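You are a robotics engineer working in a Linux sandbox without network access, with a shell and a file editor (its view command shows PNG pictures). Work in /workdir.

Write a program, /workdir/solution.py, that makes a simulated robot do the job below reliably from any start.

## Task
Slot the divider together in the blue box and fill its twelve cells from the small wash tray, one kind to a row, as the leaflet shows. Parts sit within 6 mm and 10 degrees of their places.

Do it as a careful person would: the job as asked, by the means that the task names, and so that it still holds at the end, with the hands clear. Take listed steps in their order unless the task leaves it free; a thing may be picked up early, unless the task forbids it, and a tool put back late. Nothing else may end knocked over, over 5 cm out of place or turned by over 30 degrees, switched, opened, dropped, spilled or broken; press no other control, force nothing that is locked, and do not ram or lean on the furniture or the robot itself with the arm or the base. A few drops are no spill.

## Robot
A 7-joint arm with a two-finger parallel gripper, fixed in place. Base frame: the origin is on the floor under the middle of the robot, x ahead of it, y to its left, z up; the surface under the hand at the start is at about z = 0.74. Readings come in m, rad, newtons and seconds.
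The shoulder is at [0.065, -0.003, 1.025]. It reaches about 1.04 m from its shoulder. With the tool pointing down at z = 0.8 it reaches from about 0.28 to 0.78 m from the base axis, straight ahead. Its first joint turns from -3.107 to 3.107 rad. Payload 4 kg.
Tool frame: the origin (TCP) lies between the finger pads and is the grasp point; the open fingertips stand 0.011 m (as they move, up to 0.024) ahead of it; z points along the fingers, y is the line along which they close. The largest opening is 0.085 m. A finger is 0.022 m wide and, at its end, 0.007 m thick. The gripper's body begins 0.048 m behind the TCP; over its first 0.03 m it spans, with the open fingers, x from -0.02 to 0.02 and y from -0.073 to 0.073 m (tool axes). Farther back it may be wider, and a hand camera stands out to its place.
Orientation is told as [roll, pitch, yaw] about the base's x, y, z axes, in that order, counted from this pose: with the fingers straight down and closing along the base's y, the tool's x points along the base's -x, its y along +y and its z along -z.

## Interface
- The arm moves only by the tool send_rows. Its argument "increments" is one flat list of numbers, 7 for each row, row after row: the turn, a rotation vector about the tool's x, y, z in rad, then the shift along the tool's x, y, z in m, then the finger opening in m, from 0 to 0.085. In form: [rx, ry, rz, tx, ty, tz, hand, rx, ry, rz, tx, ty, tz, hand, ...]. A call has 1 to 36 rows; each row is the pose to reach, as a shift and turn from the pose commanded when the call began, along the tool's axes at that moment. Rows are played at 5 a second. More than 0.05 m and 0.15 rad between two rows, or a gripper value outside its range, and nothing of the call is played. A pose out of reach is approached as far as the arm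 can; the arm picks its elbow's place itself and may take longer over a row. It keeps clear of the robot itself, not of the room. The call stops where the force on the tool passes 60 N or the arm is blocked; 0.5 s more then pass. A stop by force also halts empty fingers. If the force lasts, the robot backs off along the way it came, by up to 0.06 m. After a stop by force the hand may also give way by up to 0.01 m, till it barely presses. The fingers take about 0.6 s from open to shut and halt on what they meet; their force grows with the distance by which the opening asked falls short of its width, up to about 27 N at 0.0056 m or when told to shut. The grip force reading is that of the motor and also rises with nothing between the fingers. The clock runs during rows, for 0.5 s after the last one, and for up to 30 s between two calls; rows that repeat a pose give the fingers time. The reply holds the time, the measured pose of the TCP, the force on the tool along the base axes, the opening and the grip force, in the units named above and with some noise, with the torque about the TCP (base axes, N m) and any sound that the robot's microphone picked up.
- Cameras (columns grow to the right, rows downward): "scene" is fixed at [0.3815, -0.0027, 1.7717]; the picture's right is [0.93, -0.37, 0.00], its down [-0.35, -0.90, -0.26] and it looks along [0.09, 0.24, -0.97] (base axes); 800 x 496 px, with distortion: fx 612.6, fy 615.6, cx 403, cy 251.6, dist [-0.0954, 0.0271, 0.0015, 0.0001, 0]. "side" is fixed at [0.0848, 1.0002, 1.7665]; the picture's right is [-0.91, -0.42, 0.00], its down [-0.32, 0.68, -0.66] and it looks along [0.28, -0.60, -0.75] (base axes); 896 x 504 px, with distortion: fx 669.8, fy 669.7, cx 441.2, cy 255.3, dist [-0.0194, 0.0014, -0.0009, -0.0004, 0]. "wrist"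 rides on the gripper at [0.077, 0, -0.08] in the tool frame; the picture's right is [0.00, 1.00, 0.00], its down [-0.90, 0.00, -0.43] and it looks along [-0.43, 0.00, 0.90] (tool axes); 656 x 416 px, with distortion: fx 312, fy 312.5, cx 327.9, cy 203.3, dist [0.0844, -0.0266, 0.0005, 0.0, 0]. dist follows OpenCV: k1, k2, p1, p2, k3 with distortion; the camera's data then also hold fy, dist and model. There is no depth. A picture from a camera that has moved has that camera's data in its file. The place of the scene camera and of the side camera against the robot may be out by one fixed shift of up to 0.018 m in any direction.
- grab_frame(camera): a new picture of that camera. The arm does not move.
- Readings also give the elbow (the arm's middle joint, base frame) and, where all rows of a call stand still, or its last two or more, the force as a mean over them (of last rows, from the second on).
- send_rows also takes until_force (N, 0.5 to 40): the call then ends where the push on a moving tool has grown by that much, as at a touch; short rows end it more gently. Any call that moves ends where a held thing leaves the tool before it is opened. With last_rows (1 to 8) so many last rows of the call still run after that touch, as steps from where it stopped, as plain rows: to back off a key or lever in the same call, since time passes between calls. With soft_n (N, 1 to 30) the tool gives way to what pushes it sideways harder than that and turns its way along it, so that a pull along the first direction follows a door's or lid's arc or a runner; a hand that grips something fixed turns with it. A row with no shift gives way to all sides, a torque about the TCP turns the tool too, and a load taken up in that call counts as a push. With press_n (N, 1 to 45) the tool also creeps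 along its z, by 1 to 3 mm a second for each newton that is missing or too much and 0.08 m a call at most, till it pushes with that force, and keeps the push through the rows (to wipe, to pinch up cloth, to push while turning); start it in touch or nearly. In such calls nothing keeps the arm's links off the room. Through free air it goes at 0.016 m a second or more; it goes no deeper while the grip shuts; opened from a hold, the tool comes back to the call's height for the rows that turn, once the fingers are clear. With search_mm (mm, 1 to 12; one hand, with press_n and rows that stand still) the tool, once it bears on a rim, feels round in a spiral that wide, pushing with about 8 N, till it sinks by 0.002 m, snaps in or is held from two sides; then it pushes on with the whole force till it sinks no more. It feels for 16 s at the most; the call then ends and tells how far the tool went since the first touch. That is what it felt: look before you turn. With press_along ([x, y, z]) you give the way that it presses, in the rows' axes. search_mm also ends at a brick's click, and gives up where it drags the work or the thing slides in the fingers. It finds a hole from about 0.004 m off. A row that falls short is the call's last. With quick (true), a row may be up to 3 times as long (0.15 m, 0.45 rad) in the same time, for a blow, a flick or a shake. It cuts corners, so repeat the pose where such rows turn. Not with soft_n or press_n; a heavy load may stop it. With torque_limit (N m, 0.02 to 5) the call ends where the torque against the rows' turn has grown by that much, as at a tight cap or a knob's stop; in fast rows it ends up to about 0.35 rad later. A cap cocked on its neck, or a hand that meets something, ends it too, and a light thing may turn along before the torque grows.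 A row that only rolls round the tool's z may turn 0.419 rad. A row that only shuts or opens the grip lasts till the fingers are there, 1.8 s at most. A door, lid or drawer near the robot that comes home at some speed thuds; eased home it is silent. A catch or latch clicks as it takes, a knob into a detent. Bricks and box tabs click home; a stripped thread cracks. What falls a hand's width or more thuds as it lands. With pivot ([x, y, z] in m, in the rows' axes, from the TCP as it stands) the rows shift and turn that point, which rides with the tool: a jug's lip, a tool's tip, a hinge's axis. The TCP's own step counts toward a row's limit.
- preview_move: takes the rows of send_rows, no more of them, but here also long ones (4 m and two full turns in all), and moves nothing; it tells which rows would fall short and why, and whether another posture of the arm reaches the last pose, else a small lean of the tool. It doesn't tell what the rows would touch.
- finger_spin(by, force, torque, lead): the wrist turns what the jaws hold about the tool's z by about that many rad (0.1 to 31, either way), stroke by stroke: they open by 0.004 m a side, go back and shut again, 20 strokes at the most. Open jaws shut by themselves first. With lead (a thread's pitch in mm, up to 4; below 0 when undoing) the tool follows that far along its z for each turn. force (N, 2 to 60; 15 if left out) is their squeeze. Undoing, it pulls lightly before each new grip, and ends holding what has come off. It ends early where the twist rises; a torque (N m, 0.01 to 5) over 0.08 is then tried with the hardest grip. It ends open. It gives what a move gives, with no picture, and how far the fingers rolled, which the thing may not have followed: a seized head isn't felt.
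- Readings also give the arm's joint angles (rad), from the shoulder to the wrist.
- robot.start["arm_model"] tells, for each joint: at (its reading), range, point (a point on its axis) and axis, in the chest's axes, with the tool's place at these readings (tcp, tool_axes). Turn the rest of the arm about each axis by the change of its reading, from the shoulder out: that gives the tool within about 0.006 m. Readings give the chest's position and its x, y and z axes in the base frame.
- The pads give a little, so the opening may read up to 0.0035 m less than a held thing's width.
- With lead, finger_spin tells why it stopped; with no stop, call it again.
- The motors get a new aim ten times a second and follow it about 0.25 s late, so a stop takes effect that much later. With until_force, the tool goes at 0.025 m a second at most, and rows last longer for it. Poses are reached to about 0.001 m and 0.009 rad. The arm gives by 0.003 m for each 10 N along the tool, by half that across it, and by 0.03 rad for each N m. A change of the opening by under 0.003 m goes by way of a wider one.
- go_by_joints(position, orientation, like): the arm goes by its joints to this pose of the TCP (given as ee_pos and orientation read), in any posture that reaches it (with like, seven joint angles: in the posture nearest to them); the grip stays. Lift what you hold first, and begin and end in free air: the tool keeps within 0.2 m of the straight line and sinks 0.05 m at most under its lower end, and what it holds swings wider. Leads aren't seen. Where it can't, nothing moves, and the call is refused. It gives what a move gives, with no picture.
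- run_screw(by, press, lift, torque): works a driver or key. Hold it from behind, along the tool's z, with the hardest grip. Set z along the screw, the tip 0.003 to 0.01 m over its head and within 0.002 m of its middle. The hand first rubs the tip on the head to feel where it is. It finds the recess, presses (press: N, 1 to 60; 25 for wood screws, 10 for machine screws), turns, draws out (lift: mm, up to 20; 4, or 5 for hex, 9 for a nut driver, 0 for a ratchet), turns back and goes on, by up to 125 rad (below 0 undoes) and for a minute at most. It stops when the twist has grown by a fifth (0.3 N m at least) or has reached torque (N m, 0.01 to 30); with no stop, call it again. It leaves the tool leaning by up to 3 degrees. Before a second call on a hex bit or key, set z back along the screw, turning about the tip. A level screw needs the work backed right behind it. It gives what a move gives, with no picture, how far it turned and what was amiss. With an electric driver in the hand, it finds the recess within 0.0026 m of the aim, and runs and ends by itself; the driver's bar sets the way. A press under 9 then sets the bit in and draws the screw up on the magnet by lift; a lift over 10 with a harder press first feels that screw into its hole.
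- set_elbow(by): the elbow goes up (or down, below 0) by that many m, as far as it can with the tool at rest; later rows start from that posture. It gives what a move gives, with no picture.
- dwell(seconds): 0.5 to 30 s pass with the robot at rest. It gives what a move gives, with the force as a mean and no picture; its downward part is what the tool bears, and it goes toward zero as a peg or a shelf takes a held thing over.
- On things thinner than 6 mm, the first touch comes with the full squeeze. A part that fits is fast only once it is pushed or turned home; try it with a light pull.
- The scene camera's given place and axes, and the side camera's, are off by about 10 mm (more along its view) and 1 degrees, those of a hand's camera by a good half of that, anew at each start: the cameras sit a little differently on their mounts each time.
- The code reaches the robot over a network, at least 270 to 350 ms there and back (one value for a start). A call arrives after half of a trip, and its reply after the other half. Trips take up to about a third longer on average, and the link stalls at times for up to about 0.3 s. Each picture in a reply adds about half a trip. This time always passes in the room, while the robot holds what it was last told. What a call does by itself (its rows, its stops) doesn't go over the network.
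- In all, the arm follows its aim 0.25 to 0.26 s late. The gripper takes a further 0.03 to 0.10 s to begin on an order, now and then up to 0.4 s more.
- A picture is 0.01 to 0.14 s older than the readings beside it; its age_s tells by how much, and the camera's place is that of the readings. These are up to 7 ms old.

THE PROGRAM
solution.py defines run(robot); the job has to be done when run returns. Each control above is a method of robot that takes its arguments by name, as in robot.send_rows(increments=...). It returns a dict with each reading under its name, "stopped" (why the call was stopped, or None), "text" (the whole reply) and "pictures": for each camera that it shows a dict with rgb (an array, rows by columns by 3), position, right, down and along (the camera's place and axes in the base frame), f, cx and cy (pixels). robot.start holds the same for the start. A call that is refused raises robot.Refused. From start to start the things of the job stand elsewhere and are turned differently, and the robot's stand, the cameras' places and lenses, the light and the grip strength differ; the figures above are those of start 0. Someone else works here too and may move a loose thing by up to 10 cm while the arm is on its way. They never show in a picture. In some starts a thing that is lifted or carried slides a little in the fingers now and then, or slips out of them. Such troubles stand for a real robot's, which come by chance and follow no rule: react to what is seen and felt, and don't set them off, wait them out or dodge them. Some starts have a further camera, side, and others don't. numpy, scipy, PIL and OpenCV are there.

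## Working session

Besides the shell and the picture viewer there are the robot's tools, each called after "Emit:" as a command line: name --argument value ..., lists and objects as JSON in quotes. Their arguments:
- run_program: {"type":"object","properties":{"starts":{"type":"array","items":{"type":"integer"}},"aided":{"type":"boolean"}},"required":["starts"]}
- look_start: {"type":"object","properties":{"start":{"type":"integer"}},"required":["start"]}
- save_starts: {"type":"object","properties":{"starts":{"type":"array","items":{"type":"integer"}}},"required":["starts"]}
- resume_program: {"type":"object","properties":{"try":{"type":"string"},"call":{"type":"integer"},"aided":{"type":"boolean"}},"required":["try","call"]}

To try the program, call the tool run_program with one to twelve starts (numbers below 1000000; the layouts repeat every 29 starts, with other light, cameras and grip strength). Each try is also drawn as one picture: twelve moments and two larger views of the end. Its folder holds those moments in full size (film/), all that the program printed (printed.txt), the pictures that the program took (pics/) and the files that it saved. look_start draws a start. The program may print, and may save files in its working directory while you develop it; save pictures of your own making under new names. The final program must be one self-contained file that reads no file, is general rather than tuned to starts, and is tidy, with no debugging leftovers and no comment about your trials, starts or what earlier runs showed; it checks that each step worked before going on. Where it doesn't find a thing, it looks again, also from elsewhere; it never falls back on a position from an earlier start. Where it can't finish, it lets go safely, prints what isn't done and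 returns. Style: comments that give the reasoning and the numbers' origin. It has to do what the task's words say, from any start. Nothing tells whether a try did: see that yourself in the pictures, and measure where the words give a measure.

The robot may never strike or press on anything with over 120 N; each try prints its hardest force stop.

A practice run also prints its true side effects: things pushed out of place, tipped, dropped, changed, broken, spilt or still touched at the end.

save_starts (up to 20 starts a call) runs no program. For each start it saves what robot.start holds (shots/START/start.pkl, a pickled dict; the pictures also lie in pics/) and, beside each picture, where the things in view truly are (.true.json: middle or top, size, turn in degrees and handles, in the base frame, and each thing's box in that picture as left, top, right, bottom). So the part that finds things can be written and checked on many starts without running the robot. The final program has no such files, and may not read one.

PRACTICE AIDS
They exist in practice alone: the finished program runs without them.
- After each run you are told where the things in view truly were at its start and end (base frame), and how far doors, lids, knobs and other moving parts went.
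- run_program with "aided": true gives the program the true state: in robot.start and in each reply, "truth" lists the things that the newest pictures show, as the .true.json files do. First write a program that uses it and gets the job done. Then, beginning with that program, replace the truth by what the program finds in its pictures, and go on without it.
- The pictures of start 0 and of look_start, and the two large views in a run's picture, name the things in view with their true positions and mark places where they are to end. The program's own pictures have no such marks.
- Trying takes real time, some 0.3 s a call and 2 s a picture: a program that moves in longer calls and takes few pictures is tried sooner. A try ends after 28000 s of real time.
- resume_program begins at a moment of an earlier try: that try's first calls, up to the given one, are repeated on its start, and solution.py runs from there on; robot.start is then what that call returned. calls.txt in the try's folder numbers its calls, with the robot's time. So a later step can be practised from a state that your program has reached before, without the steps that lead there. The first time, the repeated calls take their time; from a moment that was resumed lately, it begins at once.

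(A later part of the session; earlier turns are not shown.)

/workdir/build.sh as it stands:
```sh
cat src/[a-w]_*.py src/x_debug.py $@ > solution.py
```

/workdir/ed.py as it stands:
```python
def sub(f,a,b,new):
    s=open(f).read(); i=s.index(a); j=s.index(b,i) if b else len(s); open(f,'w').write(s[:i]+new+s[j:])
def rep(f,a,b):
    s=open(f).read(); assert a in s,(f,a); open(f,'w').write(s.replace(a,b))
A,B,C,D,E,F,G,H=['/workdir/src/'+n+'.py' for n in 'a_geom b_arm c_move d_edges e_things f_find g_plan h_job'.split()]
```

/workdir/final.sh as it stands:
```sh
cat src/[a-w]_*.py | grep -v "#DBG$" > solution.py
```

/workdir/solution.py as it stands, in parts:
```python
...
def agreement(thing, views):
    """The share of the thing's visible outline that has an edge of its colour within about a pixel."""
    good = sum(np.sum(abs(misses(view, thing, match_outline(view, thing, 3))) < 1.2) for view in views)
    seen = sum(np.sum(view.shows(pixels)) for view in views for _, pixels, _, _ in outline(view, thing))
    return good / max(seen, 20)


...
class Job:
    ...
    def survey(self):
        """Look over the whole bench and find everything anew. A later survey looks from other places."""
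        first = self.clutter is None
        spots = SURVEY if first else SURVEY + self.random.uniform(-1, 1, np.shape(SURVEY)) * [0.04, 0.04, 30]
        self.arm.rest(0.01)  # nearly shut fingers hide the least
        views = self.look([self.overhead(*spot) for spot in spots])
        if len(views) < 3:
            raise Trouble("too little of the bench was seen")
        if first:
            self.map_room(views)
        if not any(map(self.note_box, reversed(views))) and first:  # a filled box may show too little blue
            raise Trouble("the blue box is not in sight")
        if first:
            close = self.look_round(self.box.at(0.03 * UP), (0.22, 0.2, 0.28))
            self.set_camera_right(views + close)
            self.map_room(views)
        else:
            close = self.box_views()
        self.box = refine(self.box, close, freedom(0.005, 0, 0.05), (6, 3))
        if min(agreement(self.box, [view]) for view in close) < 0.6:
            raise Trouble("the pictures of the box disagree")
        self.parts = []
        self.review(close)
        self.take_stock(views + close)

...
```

View /workdir/v/t.png

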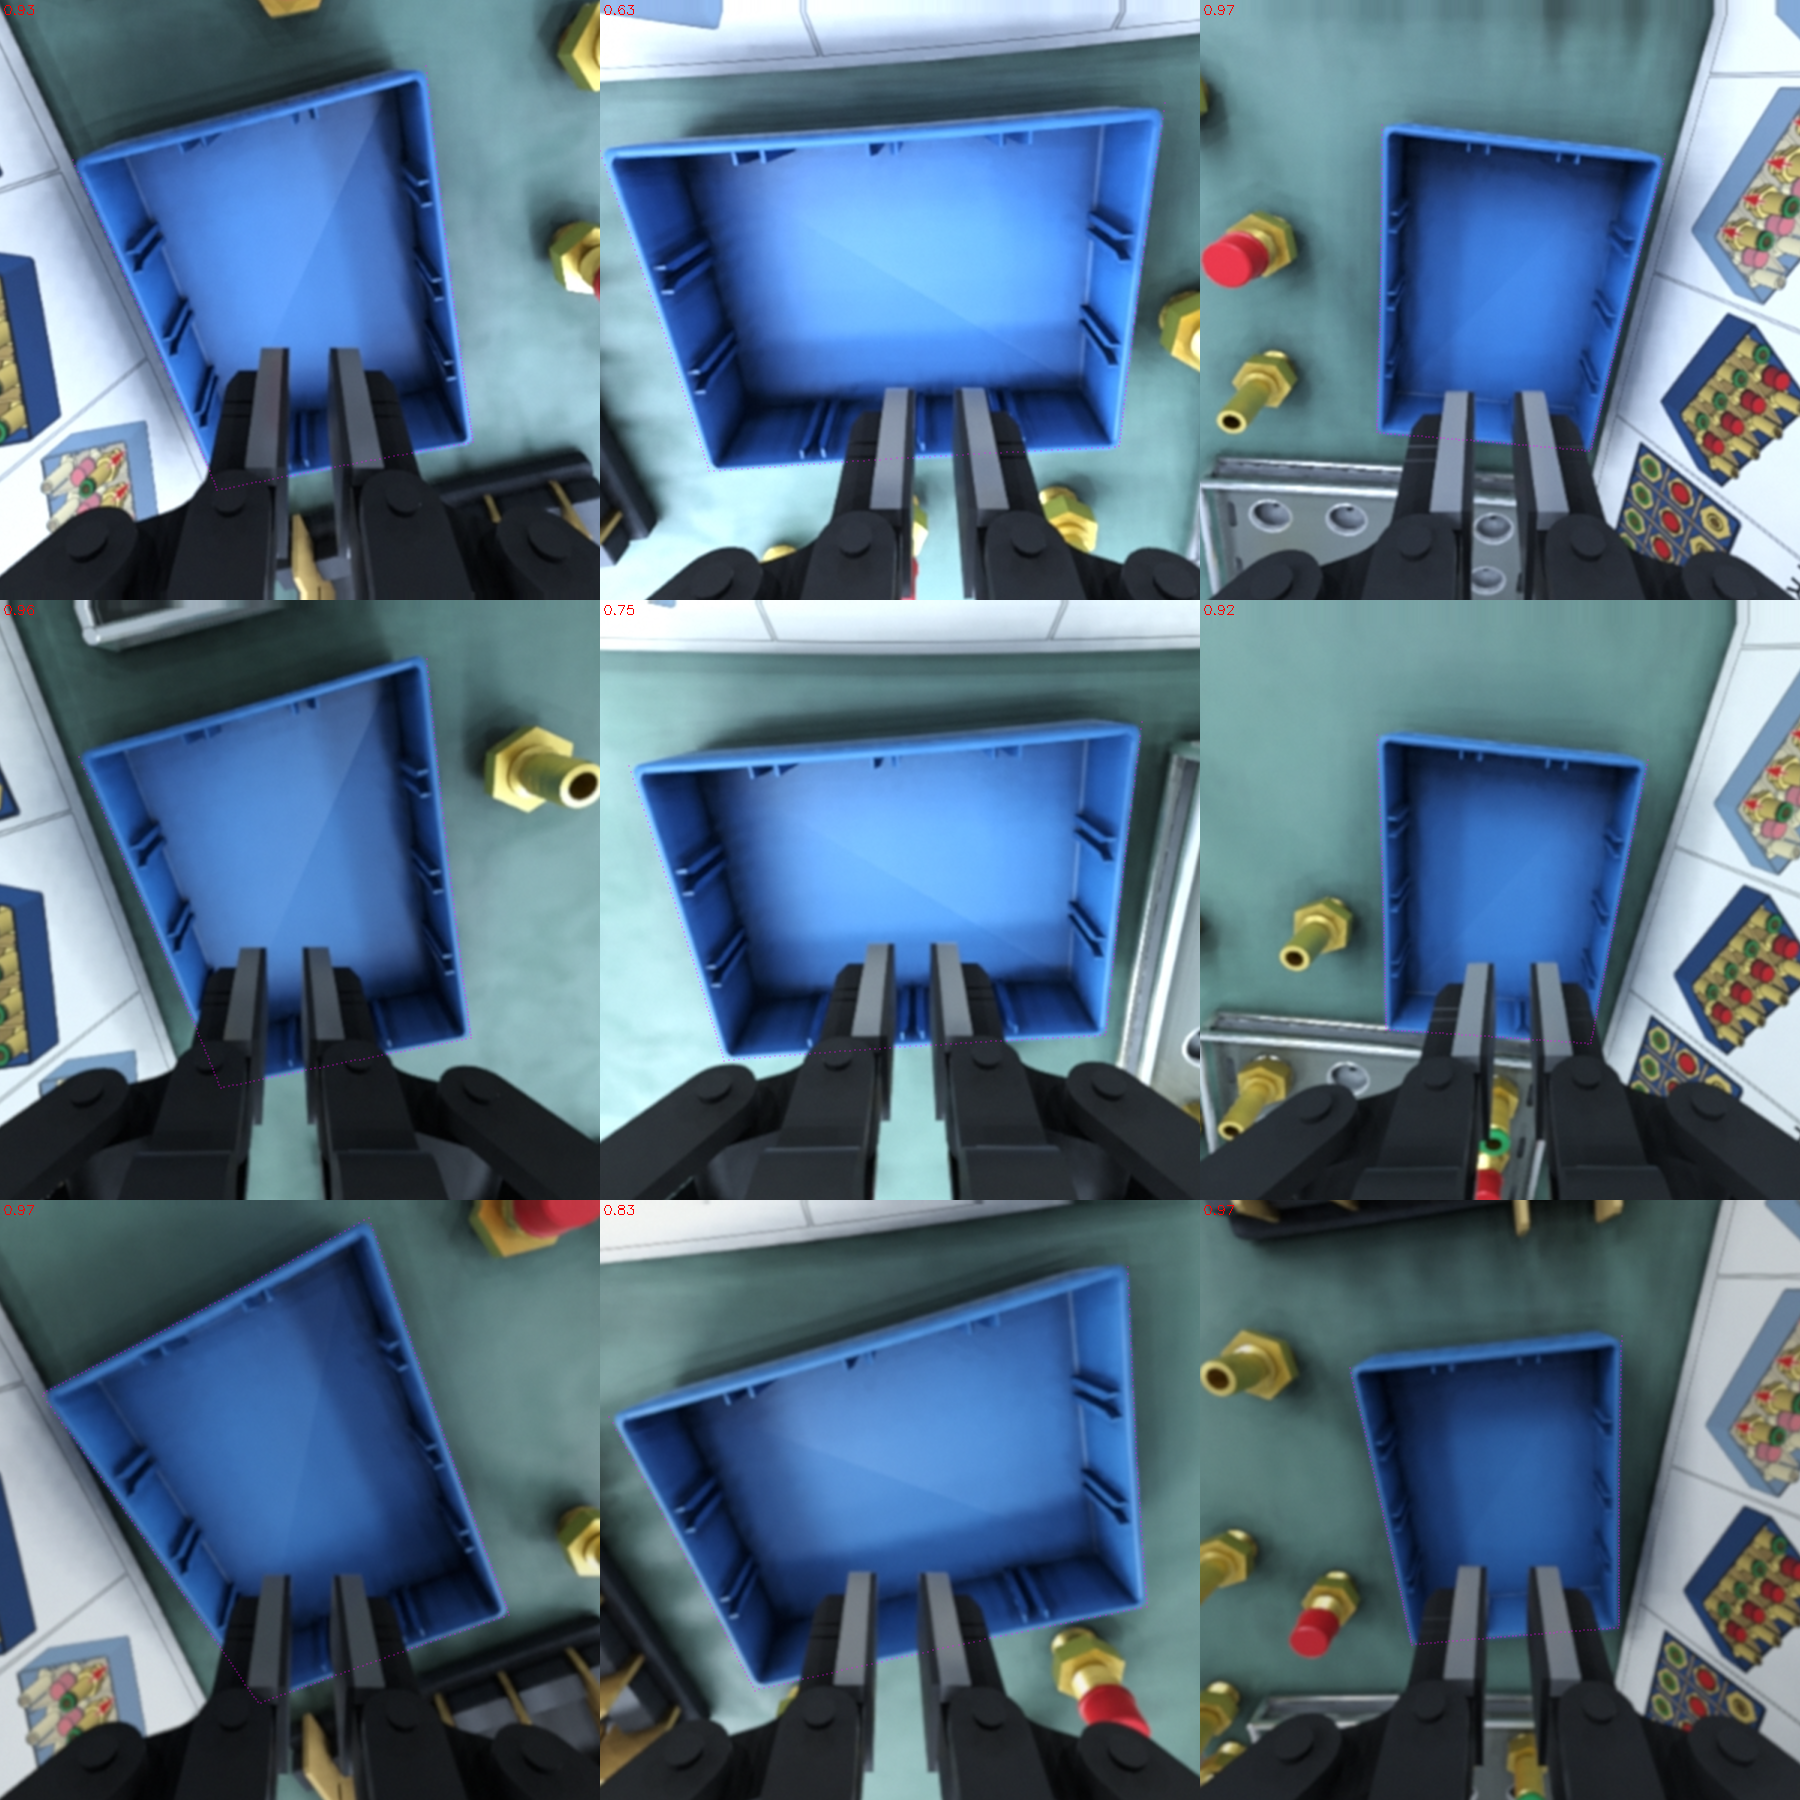

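```bash
cd /workdir && cat > e6.py <<'E'
from ed import *
rep(H,'''        if min(agreement(self.box, [view]) for view in close) < 0.6:
''','''        if min(agreement(self.box, [view]) for view in close) < 0.45:  # it was moved between two of these views
''')
E
./py e6.py && sh final.sh && ./py lint.py | grep -v " top$"; grep -n "DBG\|say(" solution.py | head; wc -l solution.py; sed -n '/def survey/,/def take_stock/p' solution.py
```

```text
unused ['brass', 'run', '_']
self attrs undefined {'mean'}
long [] words []
2041 solution.py
    def survey(self):
        """Look over the whole bench and find everything anew. A later survey looks from other places."""
        first = self.clutter is None
        spots = SURVEY
        if self.effort or not first:
            spots = SURVEY + self.random.uniform(-1, 1, np.shape(SURVEY)) * [0.04, 0.04, 30]
        self.arm.rest(0.01)  # nearly shut fingers hide the least
        views = self.look([self.overhead(*spot) for spot in spots])
        if len(views) < 3:
            raise Trouble("too little of the bench was seen")
        if first:
            self.map_room(views)
        if not any(map(self.note_box, reversed(views))) and first:  # a filled box may show too little blue
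            raise Trouble("the blue box is not in sight")
        if first:
            close = self.look_round(self.box.at(0.03 * UP), (0.22, 0.2, 0.28))
            self.set_camera_right(views + close)
            self.map_room(views)
        else:
            close = self.box_views()
        self.box = refine(self.box, close, freedom(0.005, 0, 0.05), (6, 3))
        if min(agreement(self.box, [view]) for view in close) < 0.45:  # it was moved between two of these views
            raise Trouble("the pictures of the box disagree")
        self.parts = []
        self.review(close)
        self.take_stock(views + close)

    def map_room(self, views):
        self.bench = refine(self.bench, views, freedom(0.02, 0, 0.03), (30, 12, 4))
        self.boards = find_boards(self.bench, views)

    def set_camera_right(self, views):
        """Calibrate on the box, from those views that show it where the last one does: it may have been moved."""
        any(map(self.note_box, reversed(views)))
        spots = {view: spot_box(view, self.box) for view in views}
        steady = [view for view, spot in spots.items()
                  if spot is not None and np.linalg.norm(spot[:2] - self.box.p[:2]) < 0.045]
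        if len(steady) < 4:
            raise Trouble("too few pictures show the box in one place")
        box, fix = calibrate(self.box, steady)
        # A view that cuts the box off may show none of its rim, so a quarter of the views need not agree.
        if sum(agreement(box, [view]) > 0.6 for view in steady) < max(4, 0.75 * len(steady)):
            raise Trouble("the pictures of the box disagree")
        self.box, self.fix = box, fix
        for view in views:
            view.correct(fix)

    def take_stock(self, views):
```

Emit:
run_program --starts '[2001,2002,2003,2004,2005,2006,2007,2008,2009,2010]'

```text
start 2001: the program ran to its end; ended at 772 s after 394 calls; force stops 0; side effects: none; picture: runs/031_start2001/film.png
truly, at the start (base frame, m): blue divider box middle [0.471, 0.244, 0.763], turned -40.0 degrees; long divider strip middle [0.379, 0.502, 0.771], turned -63.0 degrees; long divider strip middle [0.346, 0.484, 0.771], turned -63.0 degrees; short divider strip middle [0.312, 0.467, 0.771], turned -63.0 degrees; short divider strip middle [0.278, 0.45, 0.771], turned -63.0 degrees; short divider strip middle [0.244, 0.432, 0.771], turned -63.0 degrees; brass hose tail middle [0.609, 0.318, 0.77], turned 135.0 degrees; brass hose tail middle [0.465, 0.061, 0.77], turned -98.0 degrees; brass hose tail middle [0.866, 0.233, 0.77], turned 135.0 degrees; brass hose tail middle [0.512, 0.021, 0.77], turned 107.0 degrees; red capped nipple middle [0.583, -0.057, 0.769], turned 97.0 degrees; red capped nipple middle [0.426, 0.126, 0.769], turned -97.0 degrees; red capped nipple middle [0.299, 0.254, 0.769], turned 78.0 degrees; red capped nipple middle [0.736, 0.137, 0.775], turned 146.0 degrees; green collared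 coupling middle [0.771, 0.005, 0.768], turned -80.0 degrees; green collared coupling middle [0.547, 0.332, 0.768], turned 98.0 degrees
truly, at the end (base frame, m): blue divider box middle [0.471, 0.244, 0.763], turned -40.0 degrees; long divider strip middle [0.484, 0.261, 0.765], turned 140.0 degrees; long divider strip middle [0.457, 0.228, 0.765], turned 140.0 degrees; short divider strip middle [0.503, 0.217, 0.765], turned -130.0 degrees; short divider strip middle [0.471, 0.245, 0.765], turned -130.0 degrees; short divider strip middle [0.438, 0.272, 0.765], turned -130.0 degrees; brass hose tail middle [0.547, 0.236, 0.776], turned 140.0 degrees; brass hose tail middle [0.484, 0.29, 0.776], turned -41.0 degrees; brass hose tail middle [0.449, 0.317, 0.776], turned 80.0 degrees; brass hose tail middle [0.514, 0.263, 0.776], turned 140.0 degrees; red capped nipple middle [0.422, 0.285, 0.775], turned 79.0 degrees; red capped nipple middle [0.487, 0.231, 0.775], turned -101.0 degrees; red capped nipple middle [0.454, 0.258, 0.775], turned 82.0 degrees; red capped nipple middle [0.52, 0.202, 0.775], turned 140.0 degrees; green collared coupling middle [0.493, 0.173, 0.774], turned 140.0 degrees; green collared coupling middle [0.461, 0.199, 0.774], turned 140.0 degrees
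The divider and all twelve fittings were seen in their places.

start 2002: the program ran to its end; ended at 895 s after 471 calls; force stops 0; side effects: none; picture: runs/031_start2002/film.png
truly, at the start (base frame, m): blue divider box middle [0.453, 0.478, 0.763], turned 44.0 degrees; long divider strip middle [0.393, 0.641, 0.771], turned -66.0 degrees; long divider strip middle [0.359, 0.626, 0.771], turned -66.0 degrees; short divider strip middle [0.324, 0.61, 0.771], turned -66.0 degrees; short divider strip middle [0.289, 0.595, 0.771], turned -66.0 degrees; short divider strip middle [0.254, 0.579, 0.771], turned -66.0 degrees; brass hose tail middle [0.761, 0.184, 0.77], turned 17.0 degrees; brass hose tail middle [0.538, 0.378, 0.77], turned 16.0 degrees; brass hose tail middle [0.474, 0.257, 0.77], turned -63.0 degrees; brass hose tail middle [0.888, 0.277, 0.77], turned 83.0 degrees; red capped nipple middle [0.705, 0.122, 0.769], turned -127.0 degrees; red capped nipple middle [0.581, 0.156, 0.769], turned 110.0 degrees; red capped nipple middle [0.538, 0.196, 0.769], turned 18.0 degrees; red capped nipple middle [0.852, 0.371, 0.769], turned 54.0 degrees; green collared coupling middle [0.697, 0.225, 0.774], turned -176.0 degrees; green collared coupling middle [0.604, 0.425, 0.768], turned -78.0 degrees
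truly, at the end (base frame, m): blue divider box middle [0.447, 0.469, 0.763], turned 45.0 degrees; long divider strip middle [0.432, 0.484, 0.765], turned -135.0 degrees; long divider strip middle [0.462, 0.454, 0.765], turned -135.0 degrees; short divider strip middle [0.477, 0.499, 0.765], turned -45.0 degrees; short divider strip middle [0.447, 0.47, 0.765], turned -45.0 degrees; short divider strip middle [0.418, 0.439, 0.765], turned -45.0 degrees; brass hose tail middle [0.375, 0.454, 0.776], turned -15.0 degrees; brass hose tail middle [0.432, 0.513, 0.776], turned 44.0 degrees; brass hose tail middle [0.463, 0.544, 0.776], turned -15.0 degrees; brass hose tail middle [0.404, 0.483, 0.776], turned -135.0 degrees; red capped nipple middle [0.403, 0.425, 0.775], turned 165.0 degrees; red capped nipple middle [0.432, 0.455, 0.775], turned 165.0 degrees; red capped nipple middle [0.461, 0.484, 0.775], turned 45.0 degrees; red capped nipple middle [0.492, 0.515, 0.775], turned 106.0 degrees; green collared coupling middle [0.521, 0.485, 0.774], turned 164.0 degrees; green collared coupling middle [0.493, 0.454, 0.774], turned -135.0 degrees
The divider and all twelve fittings were seen in their places.

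start 2003: the program ran to its end; ended at 856 s after 430 calls; force stops 0; side effects: none; picture: runs/031_start2003/film.png
truly, at the start (base frame, m): blue divider box middle [0.47, 0.443, 0.763], turned -43.0 degrees; long divider strip middle [0.293, 0.636, 0.771], turned -55.0 degrees; long divider strip middle [0.261, 0.615, 0.771], turned -55.0 degrees; short divider strip middle [0.23, 0.593, 0.771], turned -55.0 degrees; short divider strip middle [0.199, 0.571, 0.771], turned -55.0 degrees; short divider strip middle [0.168, 0.549, 0.771], turned -55.0 degrees; brass hose tail middle [0.418, 0.343, 0.77], turned 160.0 degrees; brass hose tail middle [0.52, 0.088, 0.77], turned -82.0 degrees; brass hose tail middle [0.776, 0.278, 0.77], turned -96.0 degrees; brass hose tail middle [0.477, 0.228, 0.776], turned 164.0 degrees; red capped nipple middle [0.362, 0.265, 0.769], turned -20.0 degrees; red capped nipple middle [0.629, 0.304, 0.775], turned 150.0 degrees; red capped nipple middle [0.563, 0.05, 0.769], turned -127.0 degrees; red capped nipple middle [0.634, 0.098, 0.769], turned 113.0 degrees; green collared coupling middle [0.752, 0.412, 0.768], turned -47.0 degrees; green collared coupling middle [0.591, 0.342, 0.774], turned 160.0 degrees
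truly, at the end (base frame, m): blue divider box middle [0.471, 0.441, 0.763], turned -43.0 degrees; long divider strip middle [0.456, 0.426, 0.765], turned -43.0 degrees; long divider strip middle [0.485, 0.456, 0.765], turned -43.0 degrees; short divider strip middle [0.439, 0.47, 0.765], turned -133.0 degrees; short divider strip middle [0.501, 0.412, 0.765], turned -133.0 degrees; short divider strip middle [0.47, 0.441, 0.765], turned -133.0 degrees; brass hose tail middle [0.453, 0.514, 0.776], turned -163.0 degrees; brass hose tail middle [0.515, 0.458, 0.776], turned -43.0 degrees; brass hose tail middle [0.545, 0.428, 0.776], turned -103.0 degrees; brass hose tail middle [0.483, 0.484, 0.776], turned -164.0 degrees; red capped nipple middle [0.486, 0.425, 0.775], turned -43.0 degrees; red capped nipple middle [0.516, 0.399, 0.775], turned 138.0 degrees; red capped nipple middle [0.425, 0.482, 0.775], turned -104.0 degrees; red capped nipple middle [0.454, 0.456, 0.775], turned -43.0 degrees; green collared coupling middle [0.488, 0.369, 0.774], turned 17.0 degrees; green collared coupling middle [0.397, 0.454, 0.774], turned -164.0 degrees
The divider and all twelve fittings were seen in their places.

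start 2004: the program ran to its end; ended at 1099 s after 531 calls; force stops 0; side effects: none; picture: runs/031_start2004/film.png
truly, at the start (base frame, m): blue divider box middle [0.539, 0.433, 0.763], turned -44.0 degrees; long divider strip middle [0.347, 0.631, 0.771], turned -12.0 degrees; long divider strip middle [0.339, 0.594, 0.771], turned -12.0 degrees; short divider strip middle [0.331, 0.557, 0.771], turned -12.0 degrees; short divider strip middle [0.323, 0.52, 0.771], turned -12.0 degrees; short divider strip middle [0.315, 0.483, 0.771], turned -12.0 degrees; brass hose tail middle [0.735, 0.267, 0.776], turned 32.0 degrees; brass hose tail middle [0.484, 0.24, 0.77], turned 106.0 degrees; brass hose tail middle [0.735, 0.192, 0.776], turned 141.0 degrees; brass hose tail middle [0.663, 0.019, 0.77], turned -130.0 degrees; red capped nipple middle [0.844, 0.329, 0.754], turned -52.0 degrees; red capped nipple middle [0.88, 0.306, 0.769], turned 39.0 degrees; red capped nipple middle [0.846, 0.157, 0.769], turned 165.0 degrees; red capped nipple middle [0.52, 0.3, 0.769], turned -139.0 degrees; green collared coupling middle [0.398, 0.382, 0.768], turned -147.0 degrees; green collared coupling middle [0.702, 0.066, 0.768], turned -132.0 degrees
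truly, at the end (base frame, m): blue divider box middle [0.539, 0.432, 0.763], turned -44.0 degrees; long divider strip middle [0.554, 0.447, 0.765], turned -44.0 degrees; long divider strip middle [0.525, 0.417, 0.765], turned -44.0 degrees; short divider strip middle [0.57, 0.402, 0.765], turned 46.0 degrees; short divider strip middle [0.54, 0.432, 0.765], turned 46.0 degrees; short divider strip middle [0.509, 0.461, 0.765], turned 46.0 degrees; brass hose tail middle [0.584, 0.448, 0.776], turned 76.0 degrees; brass hose tail middle [0.554, 0.476, 0.776], turned 137.0 degrees; brass hose tail middle [0.613, 0.419, 0.776], turned 76.0 degrees; brass hose tail middle [0.523, 0.507, 0.776], turned 76.0 degrees; red capped nipple middle [0.584, 0.388, 0.775], turned -105.0 degrees; red capped nipple middle [0.495, 0.476, 0.775], turned -43.0 degrees; red capped nipple middle [0.525, 0.447, 0.775], turned -164.0 degrees; red capped nipple middle [0.552, 0.416, 0.775], turned -165.0 degrees; green collared coupling middle [0.525, 0.387, 0.774], turned -164.0 degrees; green collared coupling middle [0.554, 0.358, 0.774], turned -168.0 degrees
a hose tail slipped from the fingers; looking again
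The divider and all twelve fittings were seen in their places.

start 2005: the program ran to its end; ended at 1064 s after 523 calls; force stops 0; side effects: none; picture: runs/031_start2005/film.png
truly, at the start (base frame, m): blue divider box middle [0.424, 0.494, 0.763], turned -132.0 degrees; long divider strip middle [0.307, 0.625, 0.771], turned -74.0 degrees; long divider strip middle [0.27, 0.614, 0.771], turned -74.0 degrees; short divider strip middle [0.234, 0.603, 0.771], turned -74.0 degrees; short divider strip middle [0.197, 0.593, 0.771], turned -74.0 degrees; short divider strip middle [0.161, 0.582, 0.771], turned -74.0 degrees; brass hose tail middle [0.533, 0.45, 0.77], turned -153.0 degrees; brass hose tail middle [0.55, 0.301, 0.776], turned 157.0 degrees; brass hose tail middle [0.814, 0.282, 0.77], turned 113.0 degrees; brass hose tail middle [0.692, 0.165, 0.77], turned 9.0 degrees; red capped nipple middle [0.329, 0.382, 0.769], turned -121.0 degrees; red capped nipple middle [0.449, 0.32, 0.769], turned 168.0 degrees; red capped nipple middle [0.518, 0.379, 0.769], turned 180.0 degrees; red capped nipple middle [0.659, 0.119, 0.769], turned 132.0 degrees; green collared coupling middle [0.798, 0.379, 0.768], turned -138.0 degrees; green collared coupling middle [0.392, 0.274, 0.768], turned -80.0 degrees
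truly, at the end (base frame, m): blue divider box middle [0.424, 0.494, 0.763], turned -132.0 degrees; long divider strip middle [0.408, 0.508, 0.765], turned -132.0 degrees; long divider strip middle [0.439, 0.48, 0.765], turned -132.0 degrees; short divider strip middle [0.452, 0.525, 0.765], turned -42.0 degrees; short divider strip middle [0.424, 0.494, 0.765], turned -42.0 degrees; short divider strip middle [0.396, 0.462, 0.765], turned -42.0 degrees; brass hose tail middle [0.435, 0.568, 0.776], turned -132.0 degrees; brass hose tail middle [0.35, 0.475, 0.776], turned 167.0 degrees; brass hose tail middle [0.406, 0.539, 0.776], turned 108.0 degrees; brass hose tail middle [0.376, 0.507, 0.776], turned -132.0 degrees; red capped nipple middle [0.436, 0.508, 0.775], turned -132.0 degrees; red capped nipple middle [0.409, 0.478, 0.775], turned 166.0 degrees; red capped nipple middle [0.381, 0.447, 0.775], turned 167.0 degrees; red capped nipple middle [0.467, 0.541, 0.775], turned 166.0 degrees; green collared coupling middle [0.469, 0.482, 0.774], turned -72.0 degrees; green collared coupling middle [0.413, 0.42, 0.774], turned -14.0 degrees
a short strip is not where it was; looking again
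a short strip is not where it was; looking again
a short strip is not where it was; looking again
The divider and all twelve fittings were seen in their places.

start 2006: the program ran to its end; ended at 1137 s after 593 calls; force stops 0; side effects: none; picture: runs/031_start2006/film.png
truly, at the start (base frame, m): blue divider box middle [0.507, 0.144, 0.763], turned -114.0 degrees; long divider strip middle [0.679, 0.382, 0.771], turned -75.0 degrees; long divider strip middle [0.643, 0.372, 0.771], turned -75.0 degrees; short divider strip middle [0.606, 0.362, 0.771], turned -75.0 degrees; short divider strip middle [0.569, 0.353, 0.771], turned -75.0 degrees; short divider strip middle [0.532, 0.343, 0.771], turned -75.0 degrees; brass hose tail middle [0.433, -0.094, 0.77], turned -67.0 degrees; brass hose tail middle [0.643, 0.033, 0.77], turned 45.0 degrees; brass hose tail middle [0.792, -0.223, 0.77], turned -178.0 degrees; brass hose tail middle [0.398, -0.167, 0.77], turned 132.0 degrees; red capped nipple middle [0.492, -0.285, 0.769], turned -30.0 degrees; red capped nipple middle [0.66, -0.13, 0.775], turned 105.0 degrees; red capped nipple middle [0.688, -0.242, 0.769], turned -36.0 degrees; red capped nipple middle [0.473, -0.004, 0.769], turned 37.0 degrees; green collared coupling middle [0.582, -0.29, 0.768], turned -50.0 degrees; green collared coupling middle [0.648, 0.167, 0.768], turned -86.0 degrees
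truly, at the end (base frame, m): blue divider box middle [0.497, 0.141, 0.763], turned -115.0 degrees; long divider strip middle [0.516, 0.132, 0.765], turned 65.0 degrees; long divider strip middle [0.478, 0.149, 0.765], turned -115.0 degrees; short divider strip middle [0.514, 0.179, 0.765], turned 155.0 degrees; short divider strip middle [0.497, 0.141, 0.765], turned 155.0 degrees; short divider strip middle [0.48, 0.103, 0.765], turned 155.0 degrees; brass hose tail middle [0.544, 0.142, 0.776], turned -55.0 degrees; brass hose tail middle [0.562, 0.18, 0.776], turned 65.0 degrees; brass hose tail middle [0.509, 0.066, 0.776], turned 125.0 degrees; brass hose tail middle [0.526, 0.105, 0.776], turned 126.0 degrees; red capped nipple middle [0.522, 0.197, 0.775], turned -57.0 degrees; red capped nipple middle [0.488, 0.123, 0.775], turned 126.0 degrees; red capped nipple middle [0.469, 0.082, 0.775], turned -61.0 degrees; red capped nipple middle [0.505, 0.16, 0.775], turned 5.0 degrees; green collared coupling middle [0.432, 0.102, 0.774], turned -114.0 degrees; green collared coupling middle [0.485, 0.217, 0.774], turned -55.0 degrees
a long strip does not go in; looking again
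a red nipple is not where it was; looking again
The divider and all twelve fittings were seen in their places.

start 2007: the program ran to its end; ended at 974 s after 488 calls; force stops 0; side effects: none; picture: runs/031_start2007/film.png
truly, at the start (base frame, m): blue divider box middle [0.516, 0.413, 0.763], turned -53.0 degrees; long divider strip middle [0.351, 0.602, 0.771], turned -71.0 degrees; long divider strip middle [0.315, 0.589, 0.771], turned -71.0 degrees; short divider strip middle [0.279, 0.577, 0.771], turned -71.0 degrees; short divider strip middle [0.244, 0.564, 0.771], turned -71.0 degrees; short divider strip middle [0.208, 0.552, 0.771], turned -71.0 degrees; brass hose tail middle [0.669, 0.075, 0.77], turned -123.0 degrees; brass hose tail middle [0.43, 0.311, 0.77], turned -1.0 degrees; brass hose tail middle [0.449, 0.169, 0.77], turned 46.0 degrees; brass hose tail middle [0.34, 0.305, 0.77], turned 53.0 degrees; red capped nipple middle [0.795, 0.33, 0.769], turned -67.0 degrees; red capped nipple middle [0.572, 0.035, 0.769], turned 0.0 degrees; red capped nipple middle [0.588, 0.194, 0.775], turned -51.0 degrees; red capped nipple middle [0.737, 0.16, 0.769], turned 138.0 degrees; green collared coupling middle [0.496, 0.092, 0.768], turned -175.0 degrees; green collared coupling middle [0.484, 0.279, 0.768], turned -9.0 degrees
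truly, at the end (base frame, m): blue divider box middle [0.515, 0.411, 0.763], turned -53.0 degrees; long divider strip middle [0.531, 0.424, 0.765], turned -53.0 degrees; long divider strip middle [0.498, 0.399, 0.765], turned -53.0 degrees; short divider strip middle [0.489, 0.445, 0.765], turned -143.0 degrees; short divider strip middle [0.515, 0.411, 0.765], turned -143.0 degrees; short divider strip middle [0.54, 0.378, 0.765], turned -143.0 degrees; brass hose tail middle [0.585, 0.387, 0.776], turned 66.0 degrees; brass hose tail middle [0.536, 0.453, 0.776], turned 7.0 degrees; brass hose tail middle [0.511, 0.487, 0.776], turned 127.0 degrees; brass hose tail middle [0.561, 0.42, 0.776], turned 7.0 degrees; red capped nipple middle [0.554, 0.362, 0.775], turned 7.0 degrees; red capped nipple middle [0.502, 0.428, 0.775], turned 8.0 degrees; red capped nipple middle [0.527, 0.394, 0.775], turned -53.0 degrees; red capped nipple middle [0.479, 0.46, 0.775], turned 126.0 degrees; green collared coupling middle [0.495, 0.37, 0.774], turned -173.0 degrees; green collared coupling middle [0.468, 0.404, 0.774], turned 7.0 degrees
a green coupling slipped from the fingers; looking again
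The divider and all twelve fittings were seen in their places.

start 2008: the program ran to its end; ended at 1285 s after 620 calls; force stops 0; side effects: none; picture: runs/031_start2008/film.png
truly, at the start (base frame, m): blue divider box middle [0.565, 0.384, 0.763], turned -50.0 degrees; long divider strip middle [0.424, 0.563, 0.771], turned -46.0 degrees; long divider strip middle [0.397, 0.536, 0.771], turned -46.0 degrees; short divider strip middle [0.37, 0.51, 0.771], turned -46.0 degrees; short divider strip middle [0.343, 0.483, 0.771], turned -46.0 degrees; short divider strip middle [0.315, 0.456, 0.771], turned -46.0 degrees; brass hose tail middle [0.597, 0.087, 0.77], turned -134.0 degrees; brass hose tail middle [0.621, 0.231, 0.776], turned 157.0 degrees; brass hose tail middle [0.735, 0.192, 0.776], turned 141.0 degrees; brass hose tail middle [0.498, 0.213, 0.77], turned -25.0 degrees; red capped nipple middle [0.9, 0.299, 0.769], turned 56.0 degrees; red capped nipple middle [0.873, 0.188, 0.769], turned 22.0 degrees; red capped nipple middle [0.393, 0.387, 0.769], turned 141.0 degrees; red capped nipple middle [0.802, 0.133, 0.769], turned -144.0 degrees; green collared coupling middle [0.711, 0.025, 0.768], turned 89.0 degrees; green collared coupling middle [0.755, 0.065, 0.768], turned -113.0 degrees
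truly, at the end (base frame, m): blue divider box middle [0.564, 0.378, 0.763], turned -50.0 degrees; long divider strip middle [0.579, 0.391, 0.765], turned 130.0 degrees; long divider strip middle [0.547, 0.364, 0.765], turned 130.0 degrees; short divider strip middle [0.59, 0.346, 0.765], turned -140.0 degrees; short divider strip middle [0.563, 0.378, 0.765], turned -140.0 degrees; short divider strip middle [0.536, 0.41, 0.765], turned -140.0 degrees; brass hose tail middle [0.582, 0.419, 0.776], turned -111.0 degrees; brass hose tail middle [0.608, 0.388, 0.776], turned -169.0 degrees; brass hose tail middle [0.636, 0.357, 0.776], turned 129.0 degrees; brass hose tail middle [0.556, 0.453, 0.776], turned -51.0 degrees; red capped nipple middle [0.603, 0.33, 0.775], turned -169.0 degrees; red capped nipple middle [0.524, 0.426, 0.775], turned 10.0 degrees; red capped nipple middle [0.551, 0.394, 0.775], turned 130.0 degrees; red capped nipple middle [0.578, 0.361, 0.775], turned -170.0 degrees; green collared coupling middle [0.492, 0.398, 0.774], turned 70.0 degrees; green collared coupling middle [0.572, 0.302, 0.774], turned 70.0 degrees
a hose tail slipped from the fingers; looking again
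a hose tail slipped from the fingers; looking again
the fingers missed a red nipple; looking again
The divider and all twelve fittings were seen in their places.

start 2009: the program ran to its end; ended at 936 s after 461 calls; force stops 0; side effects: none; picture: runs/031_start2009/film.png
truly, at the start (base frame, m): blue divider box middle [0.556, 0.373, 0.763], turned -44.0 degrees; long divider strip middle [0.342, 0.559, 0.771], turned -38.0 degrees; long divider strip middle [0.319, 0.529, 0.771], turned -38.0 degrees; short divider strip middle [0.295, 0.499, 0.771], turned -38.0 degrees; short divider strip middle [0.272, 0.469, 0.771], turned -38.0 degrees; short divider strip middle [0.248, 0.439, 0.771], turned -38.0 degrees; brass hose tail middle [0.718, 0.092, 0.77], turned -162.0 degrees; brass hose tail middle [0.375, 0.26, 0.77], turned -179.0 degrees; brass hose tail middle [0.554, 0.061, 0.77], turned -7.0 degrees; brass hose tail middle [0.837, 0.217, 0.77], turned 96.0 degrees; red capped nipple middle [0.446, 0.164, 0.769], turned -137.0 degrees; red capped nipple middle [0.79, 0.104, 0.769], turned -142.0 degrees; red capped nipple middle [0.473, 0.463, 0.769], turned 140.0 degrees; red capped nipple middle [0.796, 0.273, 0.769], turned -113.0 degrees; green collared coupling middle [0.464, 0.243, 0.754], turned 54.0 degrees; green collared coupling middle [0.647, 0.014, 0.768], turned -18.0 degrees
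truly, at the end (base frame, m): blue divider box middle [0.554, 0.37, 0.763], turned -44.0 degrees; long divider strip middle [0.569, 0.385, 0.765], turned 136.0 degrees; long divider strip middle [0.539, 0.355, 0.765], turned 136.0 degrees; short divider strip middle [0.523, 0.399, 0.765], turned -134.0 degrees; short divider strip middle [0.584, 0.34, 0.765], turned -134.0 degrees; short divider strip middle [0.554, 0.37, 0.765], turned -134.0 degrees; brass hose tail middle [0.629, 0.357, 0.776], turned -162.0 degrees; brass hose tail middle [0.599, 0.386, 0.776], turned 136.0 degrees; brass hose tail middle [0.568, 0.415, 0.776], turned 16.0 degrees; brass hose tail middle [0.539, 0.444, 0.776], turned 136.0 degrees; red capped nipple middle [0.538, 0.385, 0.775], turned -105.0 degrees; red capped nipple middle [0.511, 0.412, 0.775], turned -164.0 degrees; red capped nipple middle [0.57, 0.356, 0.775], turned 76.0 degrees; red capped nipple middle [0.598, 0.326, 0.775], turned -165.0 degrees; green collared coupling middle [0.57, 0.295, 0.774], turned -103.0 degrees; green collared coupling middle [0.48, 0.383, 0.774], turned -106.0 degrees
The divider and all twelve fittings were seen in their places.

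start 2010: the program ran to its end; ended at 813 s after 417 calls; force stops 0; side effects: none; picture: runs/031_start2010/film.png
truly, at the start (base frame, m): blue divider box middle [0.509, 0.128, 0.763], turned 178.0 degrees; long divider strip middle [0.519, 0.342, 0.771], turned -102.0 degrees; long divider strip middle [0.482, 0.35, 0.771], turned -102.0 degrees; short divider strip middle [0.445, 0.358, 0.771], turned -102.0 degrees; short divider strip middle [0.408, 0.366, 0.771], turned -102.0 degrees; short divider strip middle [0.37, 0.374, 0.771], turned -102.0 degrees; brass hose tail middle [0.448, -0.281, 0.77], turned -55.0 degrees; brass hose tail middle [0.468, -0.017, 0.77], turned -157.0 degrees; brass hose tail middle [0.677, -0.241, 0.77], turned 131.0 degrees; brass hose tail middle [0.364, 0.146, 0.77], turned 174.0 degrees; red capped nipple middle [0.407, 0.004, 0.769], turned 95.0 degrees; red capped nipple middle [0.581, -0.244, 0.769], turned 0.0 degrees; red capped nipple middle [0.382, 0.226, 0.769], turned -85.0 degrees; red capped nipple middle [0.56, -0.184, 0.775], turned 102.0 degrees; green collared coupling middle [0.336, 0.006, 0.768], turned 112.0 degrees; green collared coupling middle [0.349, -0.277, 0.768], turned 13.0 degrees
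truly, at the end (base frame, m): blue divider box middle [0.51, 0.128, 0.763], turned 179.0 degrees; long divider strip middle [0.51, 0.149, 0.765], turned 179.0 degrees; long divider strip middle [0.51, 0.107, 0.765], turned 179.0 degrees; short divider strip middle [0.552, 0.127, 0.765], turned -91.0 degrees; short divider strip middle [0.51, 0.128, 0.765], turned -91.0 degrees; short divider strip middle [0.468, 0.129, 0.765], turned -91.0 degrees; brass hose tail middle [0.447, 0.173, 0.776], turned 179.0 degrees; brass hose tail middle [0.533, 0.169, 0.776], turned -61.0 degrees; brass hose tail middle [0.574, 0.169, 0.776], turned 178.0 degrees; brass hose tail middle [0.489, 0.17, 0.776], turned -124.0 degrees; red capped nipple middle [0.53, 0.128, 0.775], turned 118.0 degrees; red capped nipple middle [0.572, 0.126, 0.775], turned -1.0 degrees; red capped nipple middle [0.489, 0.128, 0.775], turned -121.0 degrees; red capped nipple middle [0.446, 0.13, 0.775], turned 120.0 degrees; green collared coupling middle [0.448, 0.088, 0.774], turned 178.0 degrees; green collared coupling middle [0.529, 0.086, 0.774], turned -1.0 degrees
The divider and all twelve fittings were seen in their places.
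```

```bash
cd /workdir && cp solution.py old/solution_031.py && cat > ends.py <<'E'
import sys,glob,cv2,numpy as np
ims=[]
for d in sorted(glob.glob(f'runs/{sys.argv[1]}_*')):
    f=sorted(glob.glob(d+'/pics/*_wrist.png'),key=lambda s:int(s.split('/')[-1].split('_')[0]))[-2]
    im=cv2.resize(cv2.imread(f)[:290,128:528],None,fx=1.1,fy=1.1); cv2.putText(im,d[9:],(4,18),0,.6,(0,0,255),2); ims.append(im)
while len(ims)%4: ims.append(ims[0]*0)
cv2.imwrite('v/ends.png',np.vstack([np.hstack(ims[i:i+4]) for i in range(0,len(ims),4)]))
E
python ends.py 031
```

```text
(no output)
```

View /workdir/v/ends.png

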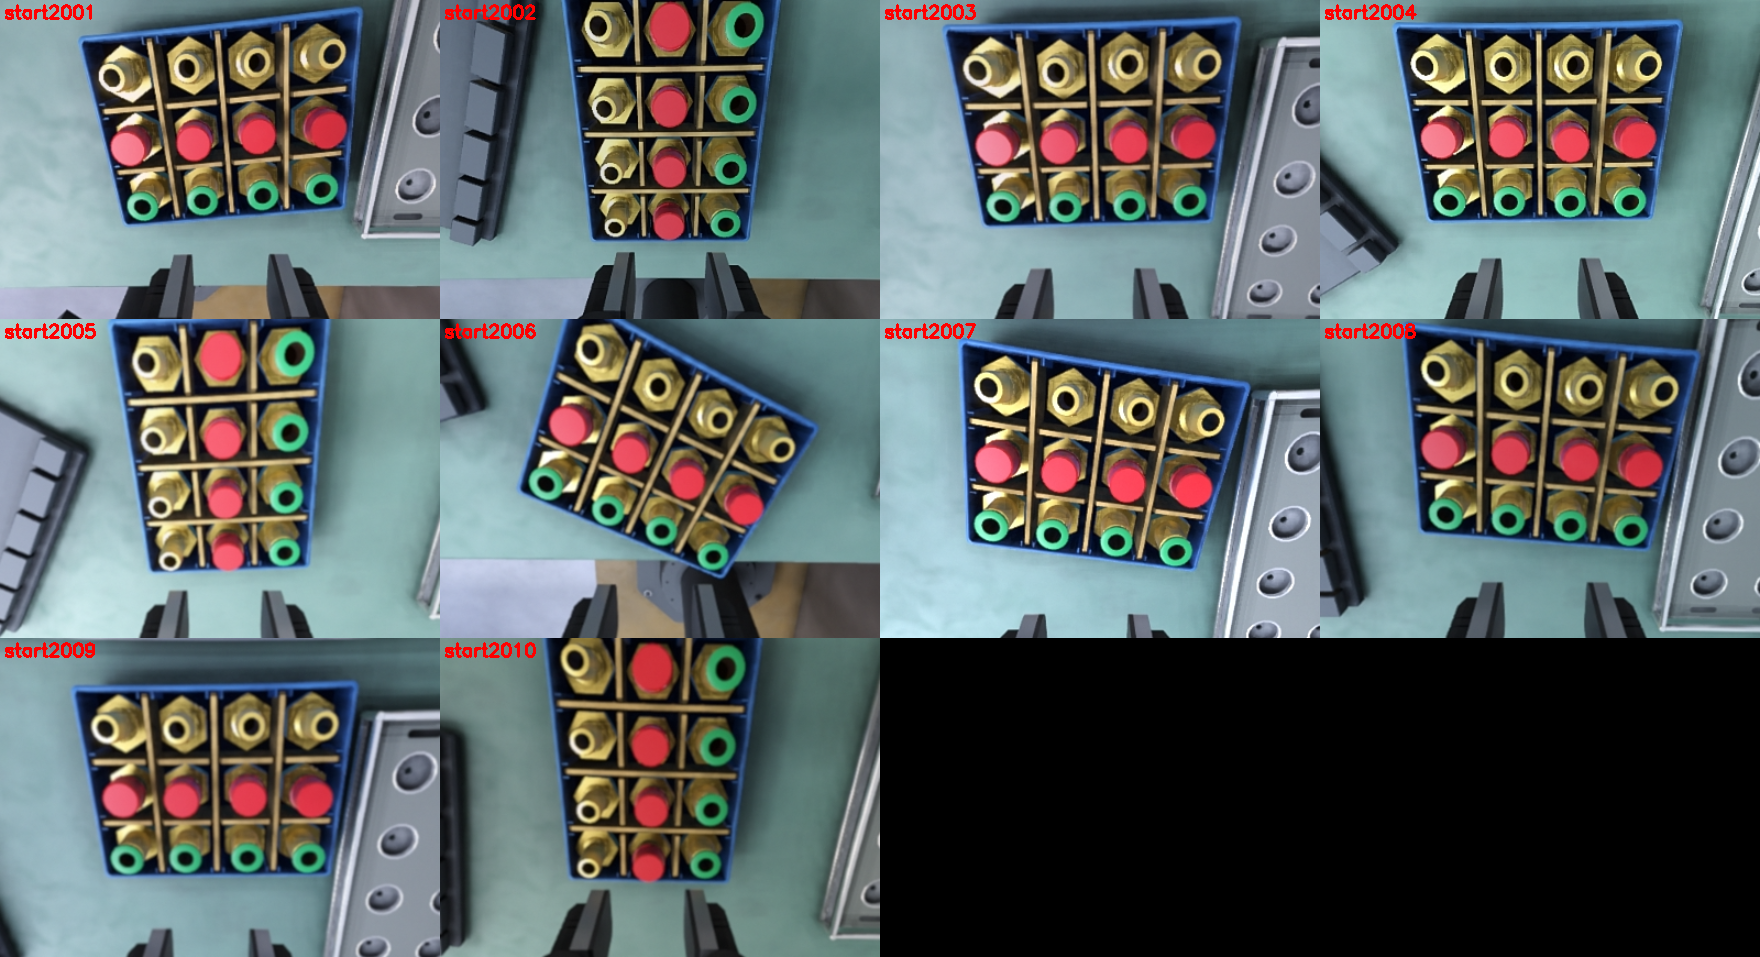

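View /workdir/runs/031_start2010/film.png

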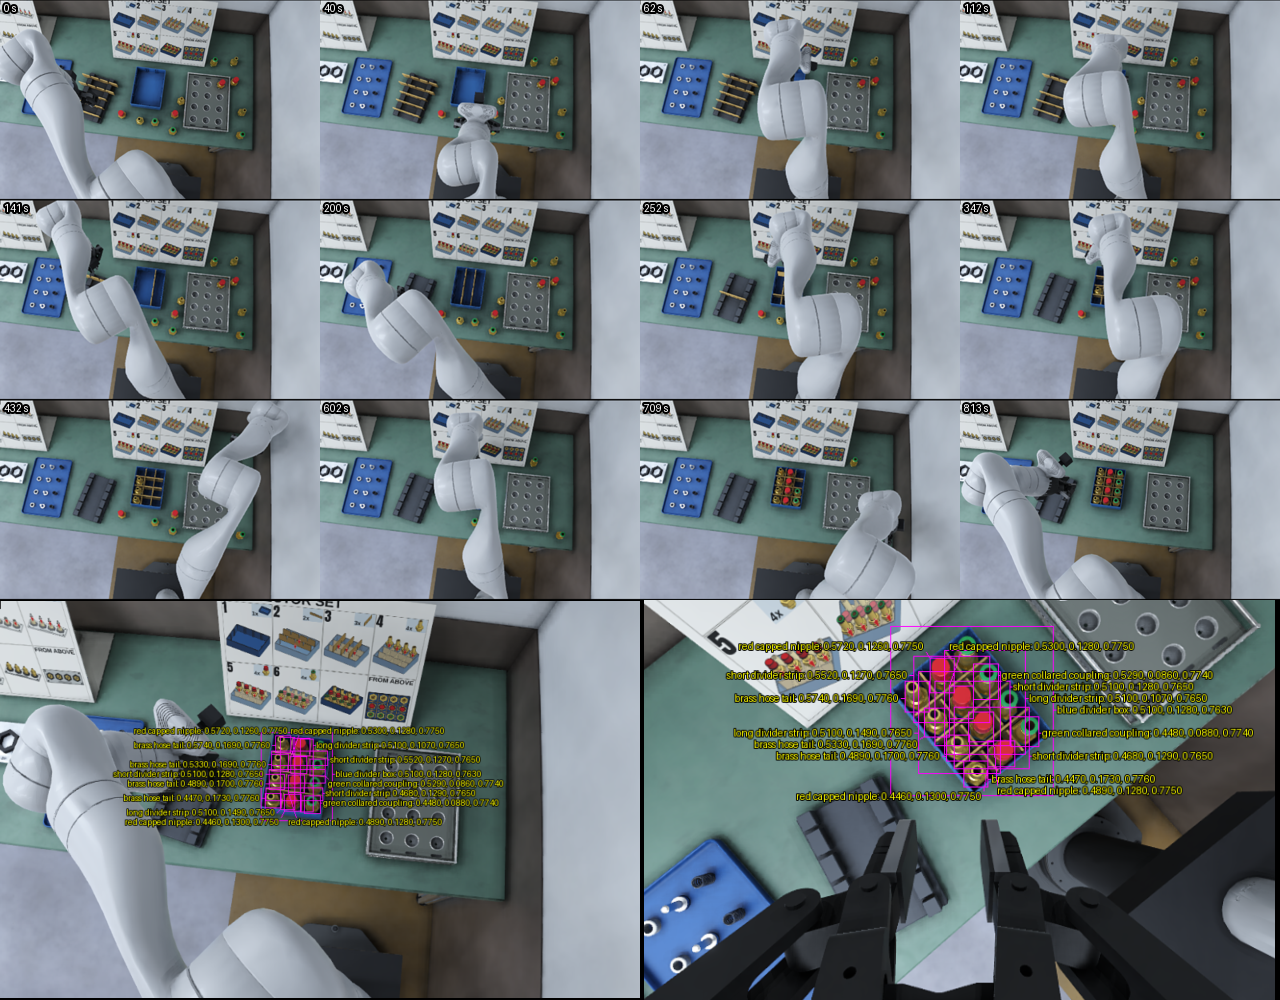

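```bash
cd /workdir && sh build.sh && cat src/x_debug.py && sed -n '/def reach_for/,/def pick/p' src/h_job.py
```

```text
import pickle, time, traceback
np.set_printoptions(precision=2, suppress=True, linewidth=220)
_log = []; _out = []
def say(*a):
    a = [round(float(x), 3) if isinstance(x, (float, np.floating)) else x for x in a]
    print(*a, file=_out[0] if _out else None, flush=True)
def _pack(t): return t and (t.kind, t.p.copy(), t.R.copy())
def record(job, pic):
    pic = dict(pic); S = [f.name for f in traceback.extract_stack()]
    tag = ('refind' if 'find_box_again' in S else ('hover' if job.held else 'done') if 'track_box' in S else 'inspect' if 'inspect' in S else
           ('strip' if 'look_at' in S else 'above') if 'reach_for' in S else 'box' if 'look_round' in S else 'survey')
    _log.append(dict(pictures={'wrist': pic}, tag=tag or '', reading=job.arm.reply, fix=job.fix, bench=_pack(job.bench), box=_pack(job.box), held=_pack(job.held),
                     boards=[_pack(b) for b in job.boards], parts=[_pack(p) for p in job.parts], done=set(job.done)))
    say('   pic', len(_log) - 1, tag)
def against(job, p):
    T = job.arm.reply.get('truth')
    if not T: return ''
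    c = p.at([0, 0, .023 if p.kind == 'box' else .019 if 'strip' in p.kind else PROFILES[p.kind][-1][2] / 2])
    t = min((t for t in T if p.kind.split()[0] in t['name']), key=lambda t: np.linalg.norm(t['centre'] - c), default=None)
    if t is None or np.linalg.norm(t['centre'] - c) > .03: return 'T?'
    return f"T{((c - t['centre']) * 1e3).round(1)} {wrap(p.yaw - t['yaw'] * DEG, np.pi / 3 if p.kind in PROFILES else np.pi) / DEG:.1f} tilt {t['tilt']}"
def final(job):
    T = job.arm.reply.get('truth')
    if not T: return
    N = {'long divider strip':'long strip','short divider strip':'short strip','brass hose tail':'hose tail','red capped nipple':'red nipple','green collared coupling':'green coupling'}
    b = [t for t in T if 'box' in t['name']][0]; y = job.box.yaw + wrap(b['yaw'] * DEG - job.box.yaw, np.pi)
    box = Thing('box', [*b['centre'][:2], BENCH_Z], about_z(y)); E = []
    for t in T:
        if t['name'] in N:
            g = min((seat(box, p) for p in PLACES if p[0] == N[t['name']]), key=lambda g: np.linalg.norm(g.p[:2] - t['centre'][:2]))
            E.append([np.linalg.norm(g.p - [*t['centre'][:2], t['foot_top_z'][0]]) * 1e3, abs(wrap(g.yaw - t['yaw'] * DEG, symmetry(g.kind))) / DEG, t['tilt']])
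    say('FINAL', len(E), 'worst mm/yaw/tilt', np.max(E, 0))
_run = run
def run(robot):
    _out[:] = [open('out.txt', 'w')]; _log.clear(); t0 = time.process_time()
    try: _run(robot)
    except Exception: say('CRASH', traceback.format_exc()); raise
    finally:
        say('cpu', time.process_time() - t0)
        pickle.dump(dict(log=_log, start=robot.start), open('log.pkl', 'wb'))
    def reach_for(self, part, held, opening):
        """Bring the open fingers down around the part. Returns the pose that was aimed at."""
        arm, above = self.arm, backed_off(held.closing(part)[0], lift_for(part))
        if part.is_strip and part.lean < 3 * DEG:  # from straight above a strip is a mere line, so look from its sides
            views = [view for swing in (-25, 25)
                     for view in self.look_at(part.middle, 0.26, about_z(swing * DEG) @ above[1])]
            self.locate(part, views or [self.picture()])
        self.travel(above, opening)
        if not part.is_strip:
            self.locate(part, [self.picture()])
        pose, _ = held.closing(part)
        arm.move(between(arm.aim, backed_off(pose, 0.04), 0.02))
        arrived = arm.settle(pose) or arm.settle(pose)  # a graze stops the hand once, an obstacle twice
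        if not arrived and np.linalg.norm(arm.p - pose[0]) > 0.004:
            tips = [arm.p + arm.R @ [0, side * (opening / 2 + 0.005), tip_ahead(opening)] for side in (-1, 1)]
            self.bumps += [Solid(tip, arm.R, [0.008, 0.002, 0.001]) for tip in tips]
            arm.creep(backed_off(pose, 0.04), 12)
            raise Trouble(f"the fingers met something beside a {part.kind}")
        return pose

    def pick(self, part, held, opening):
```

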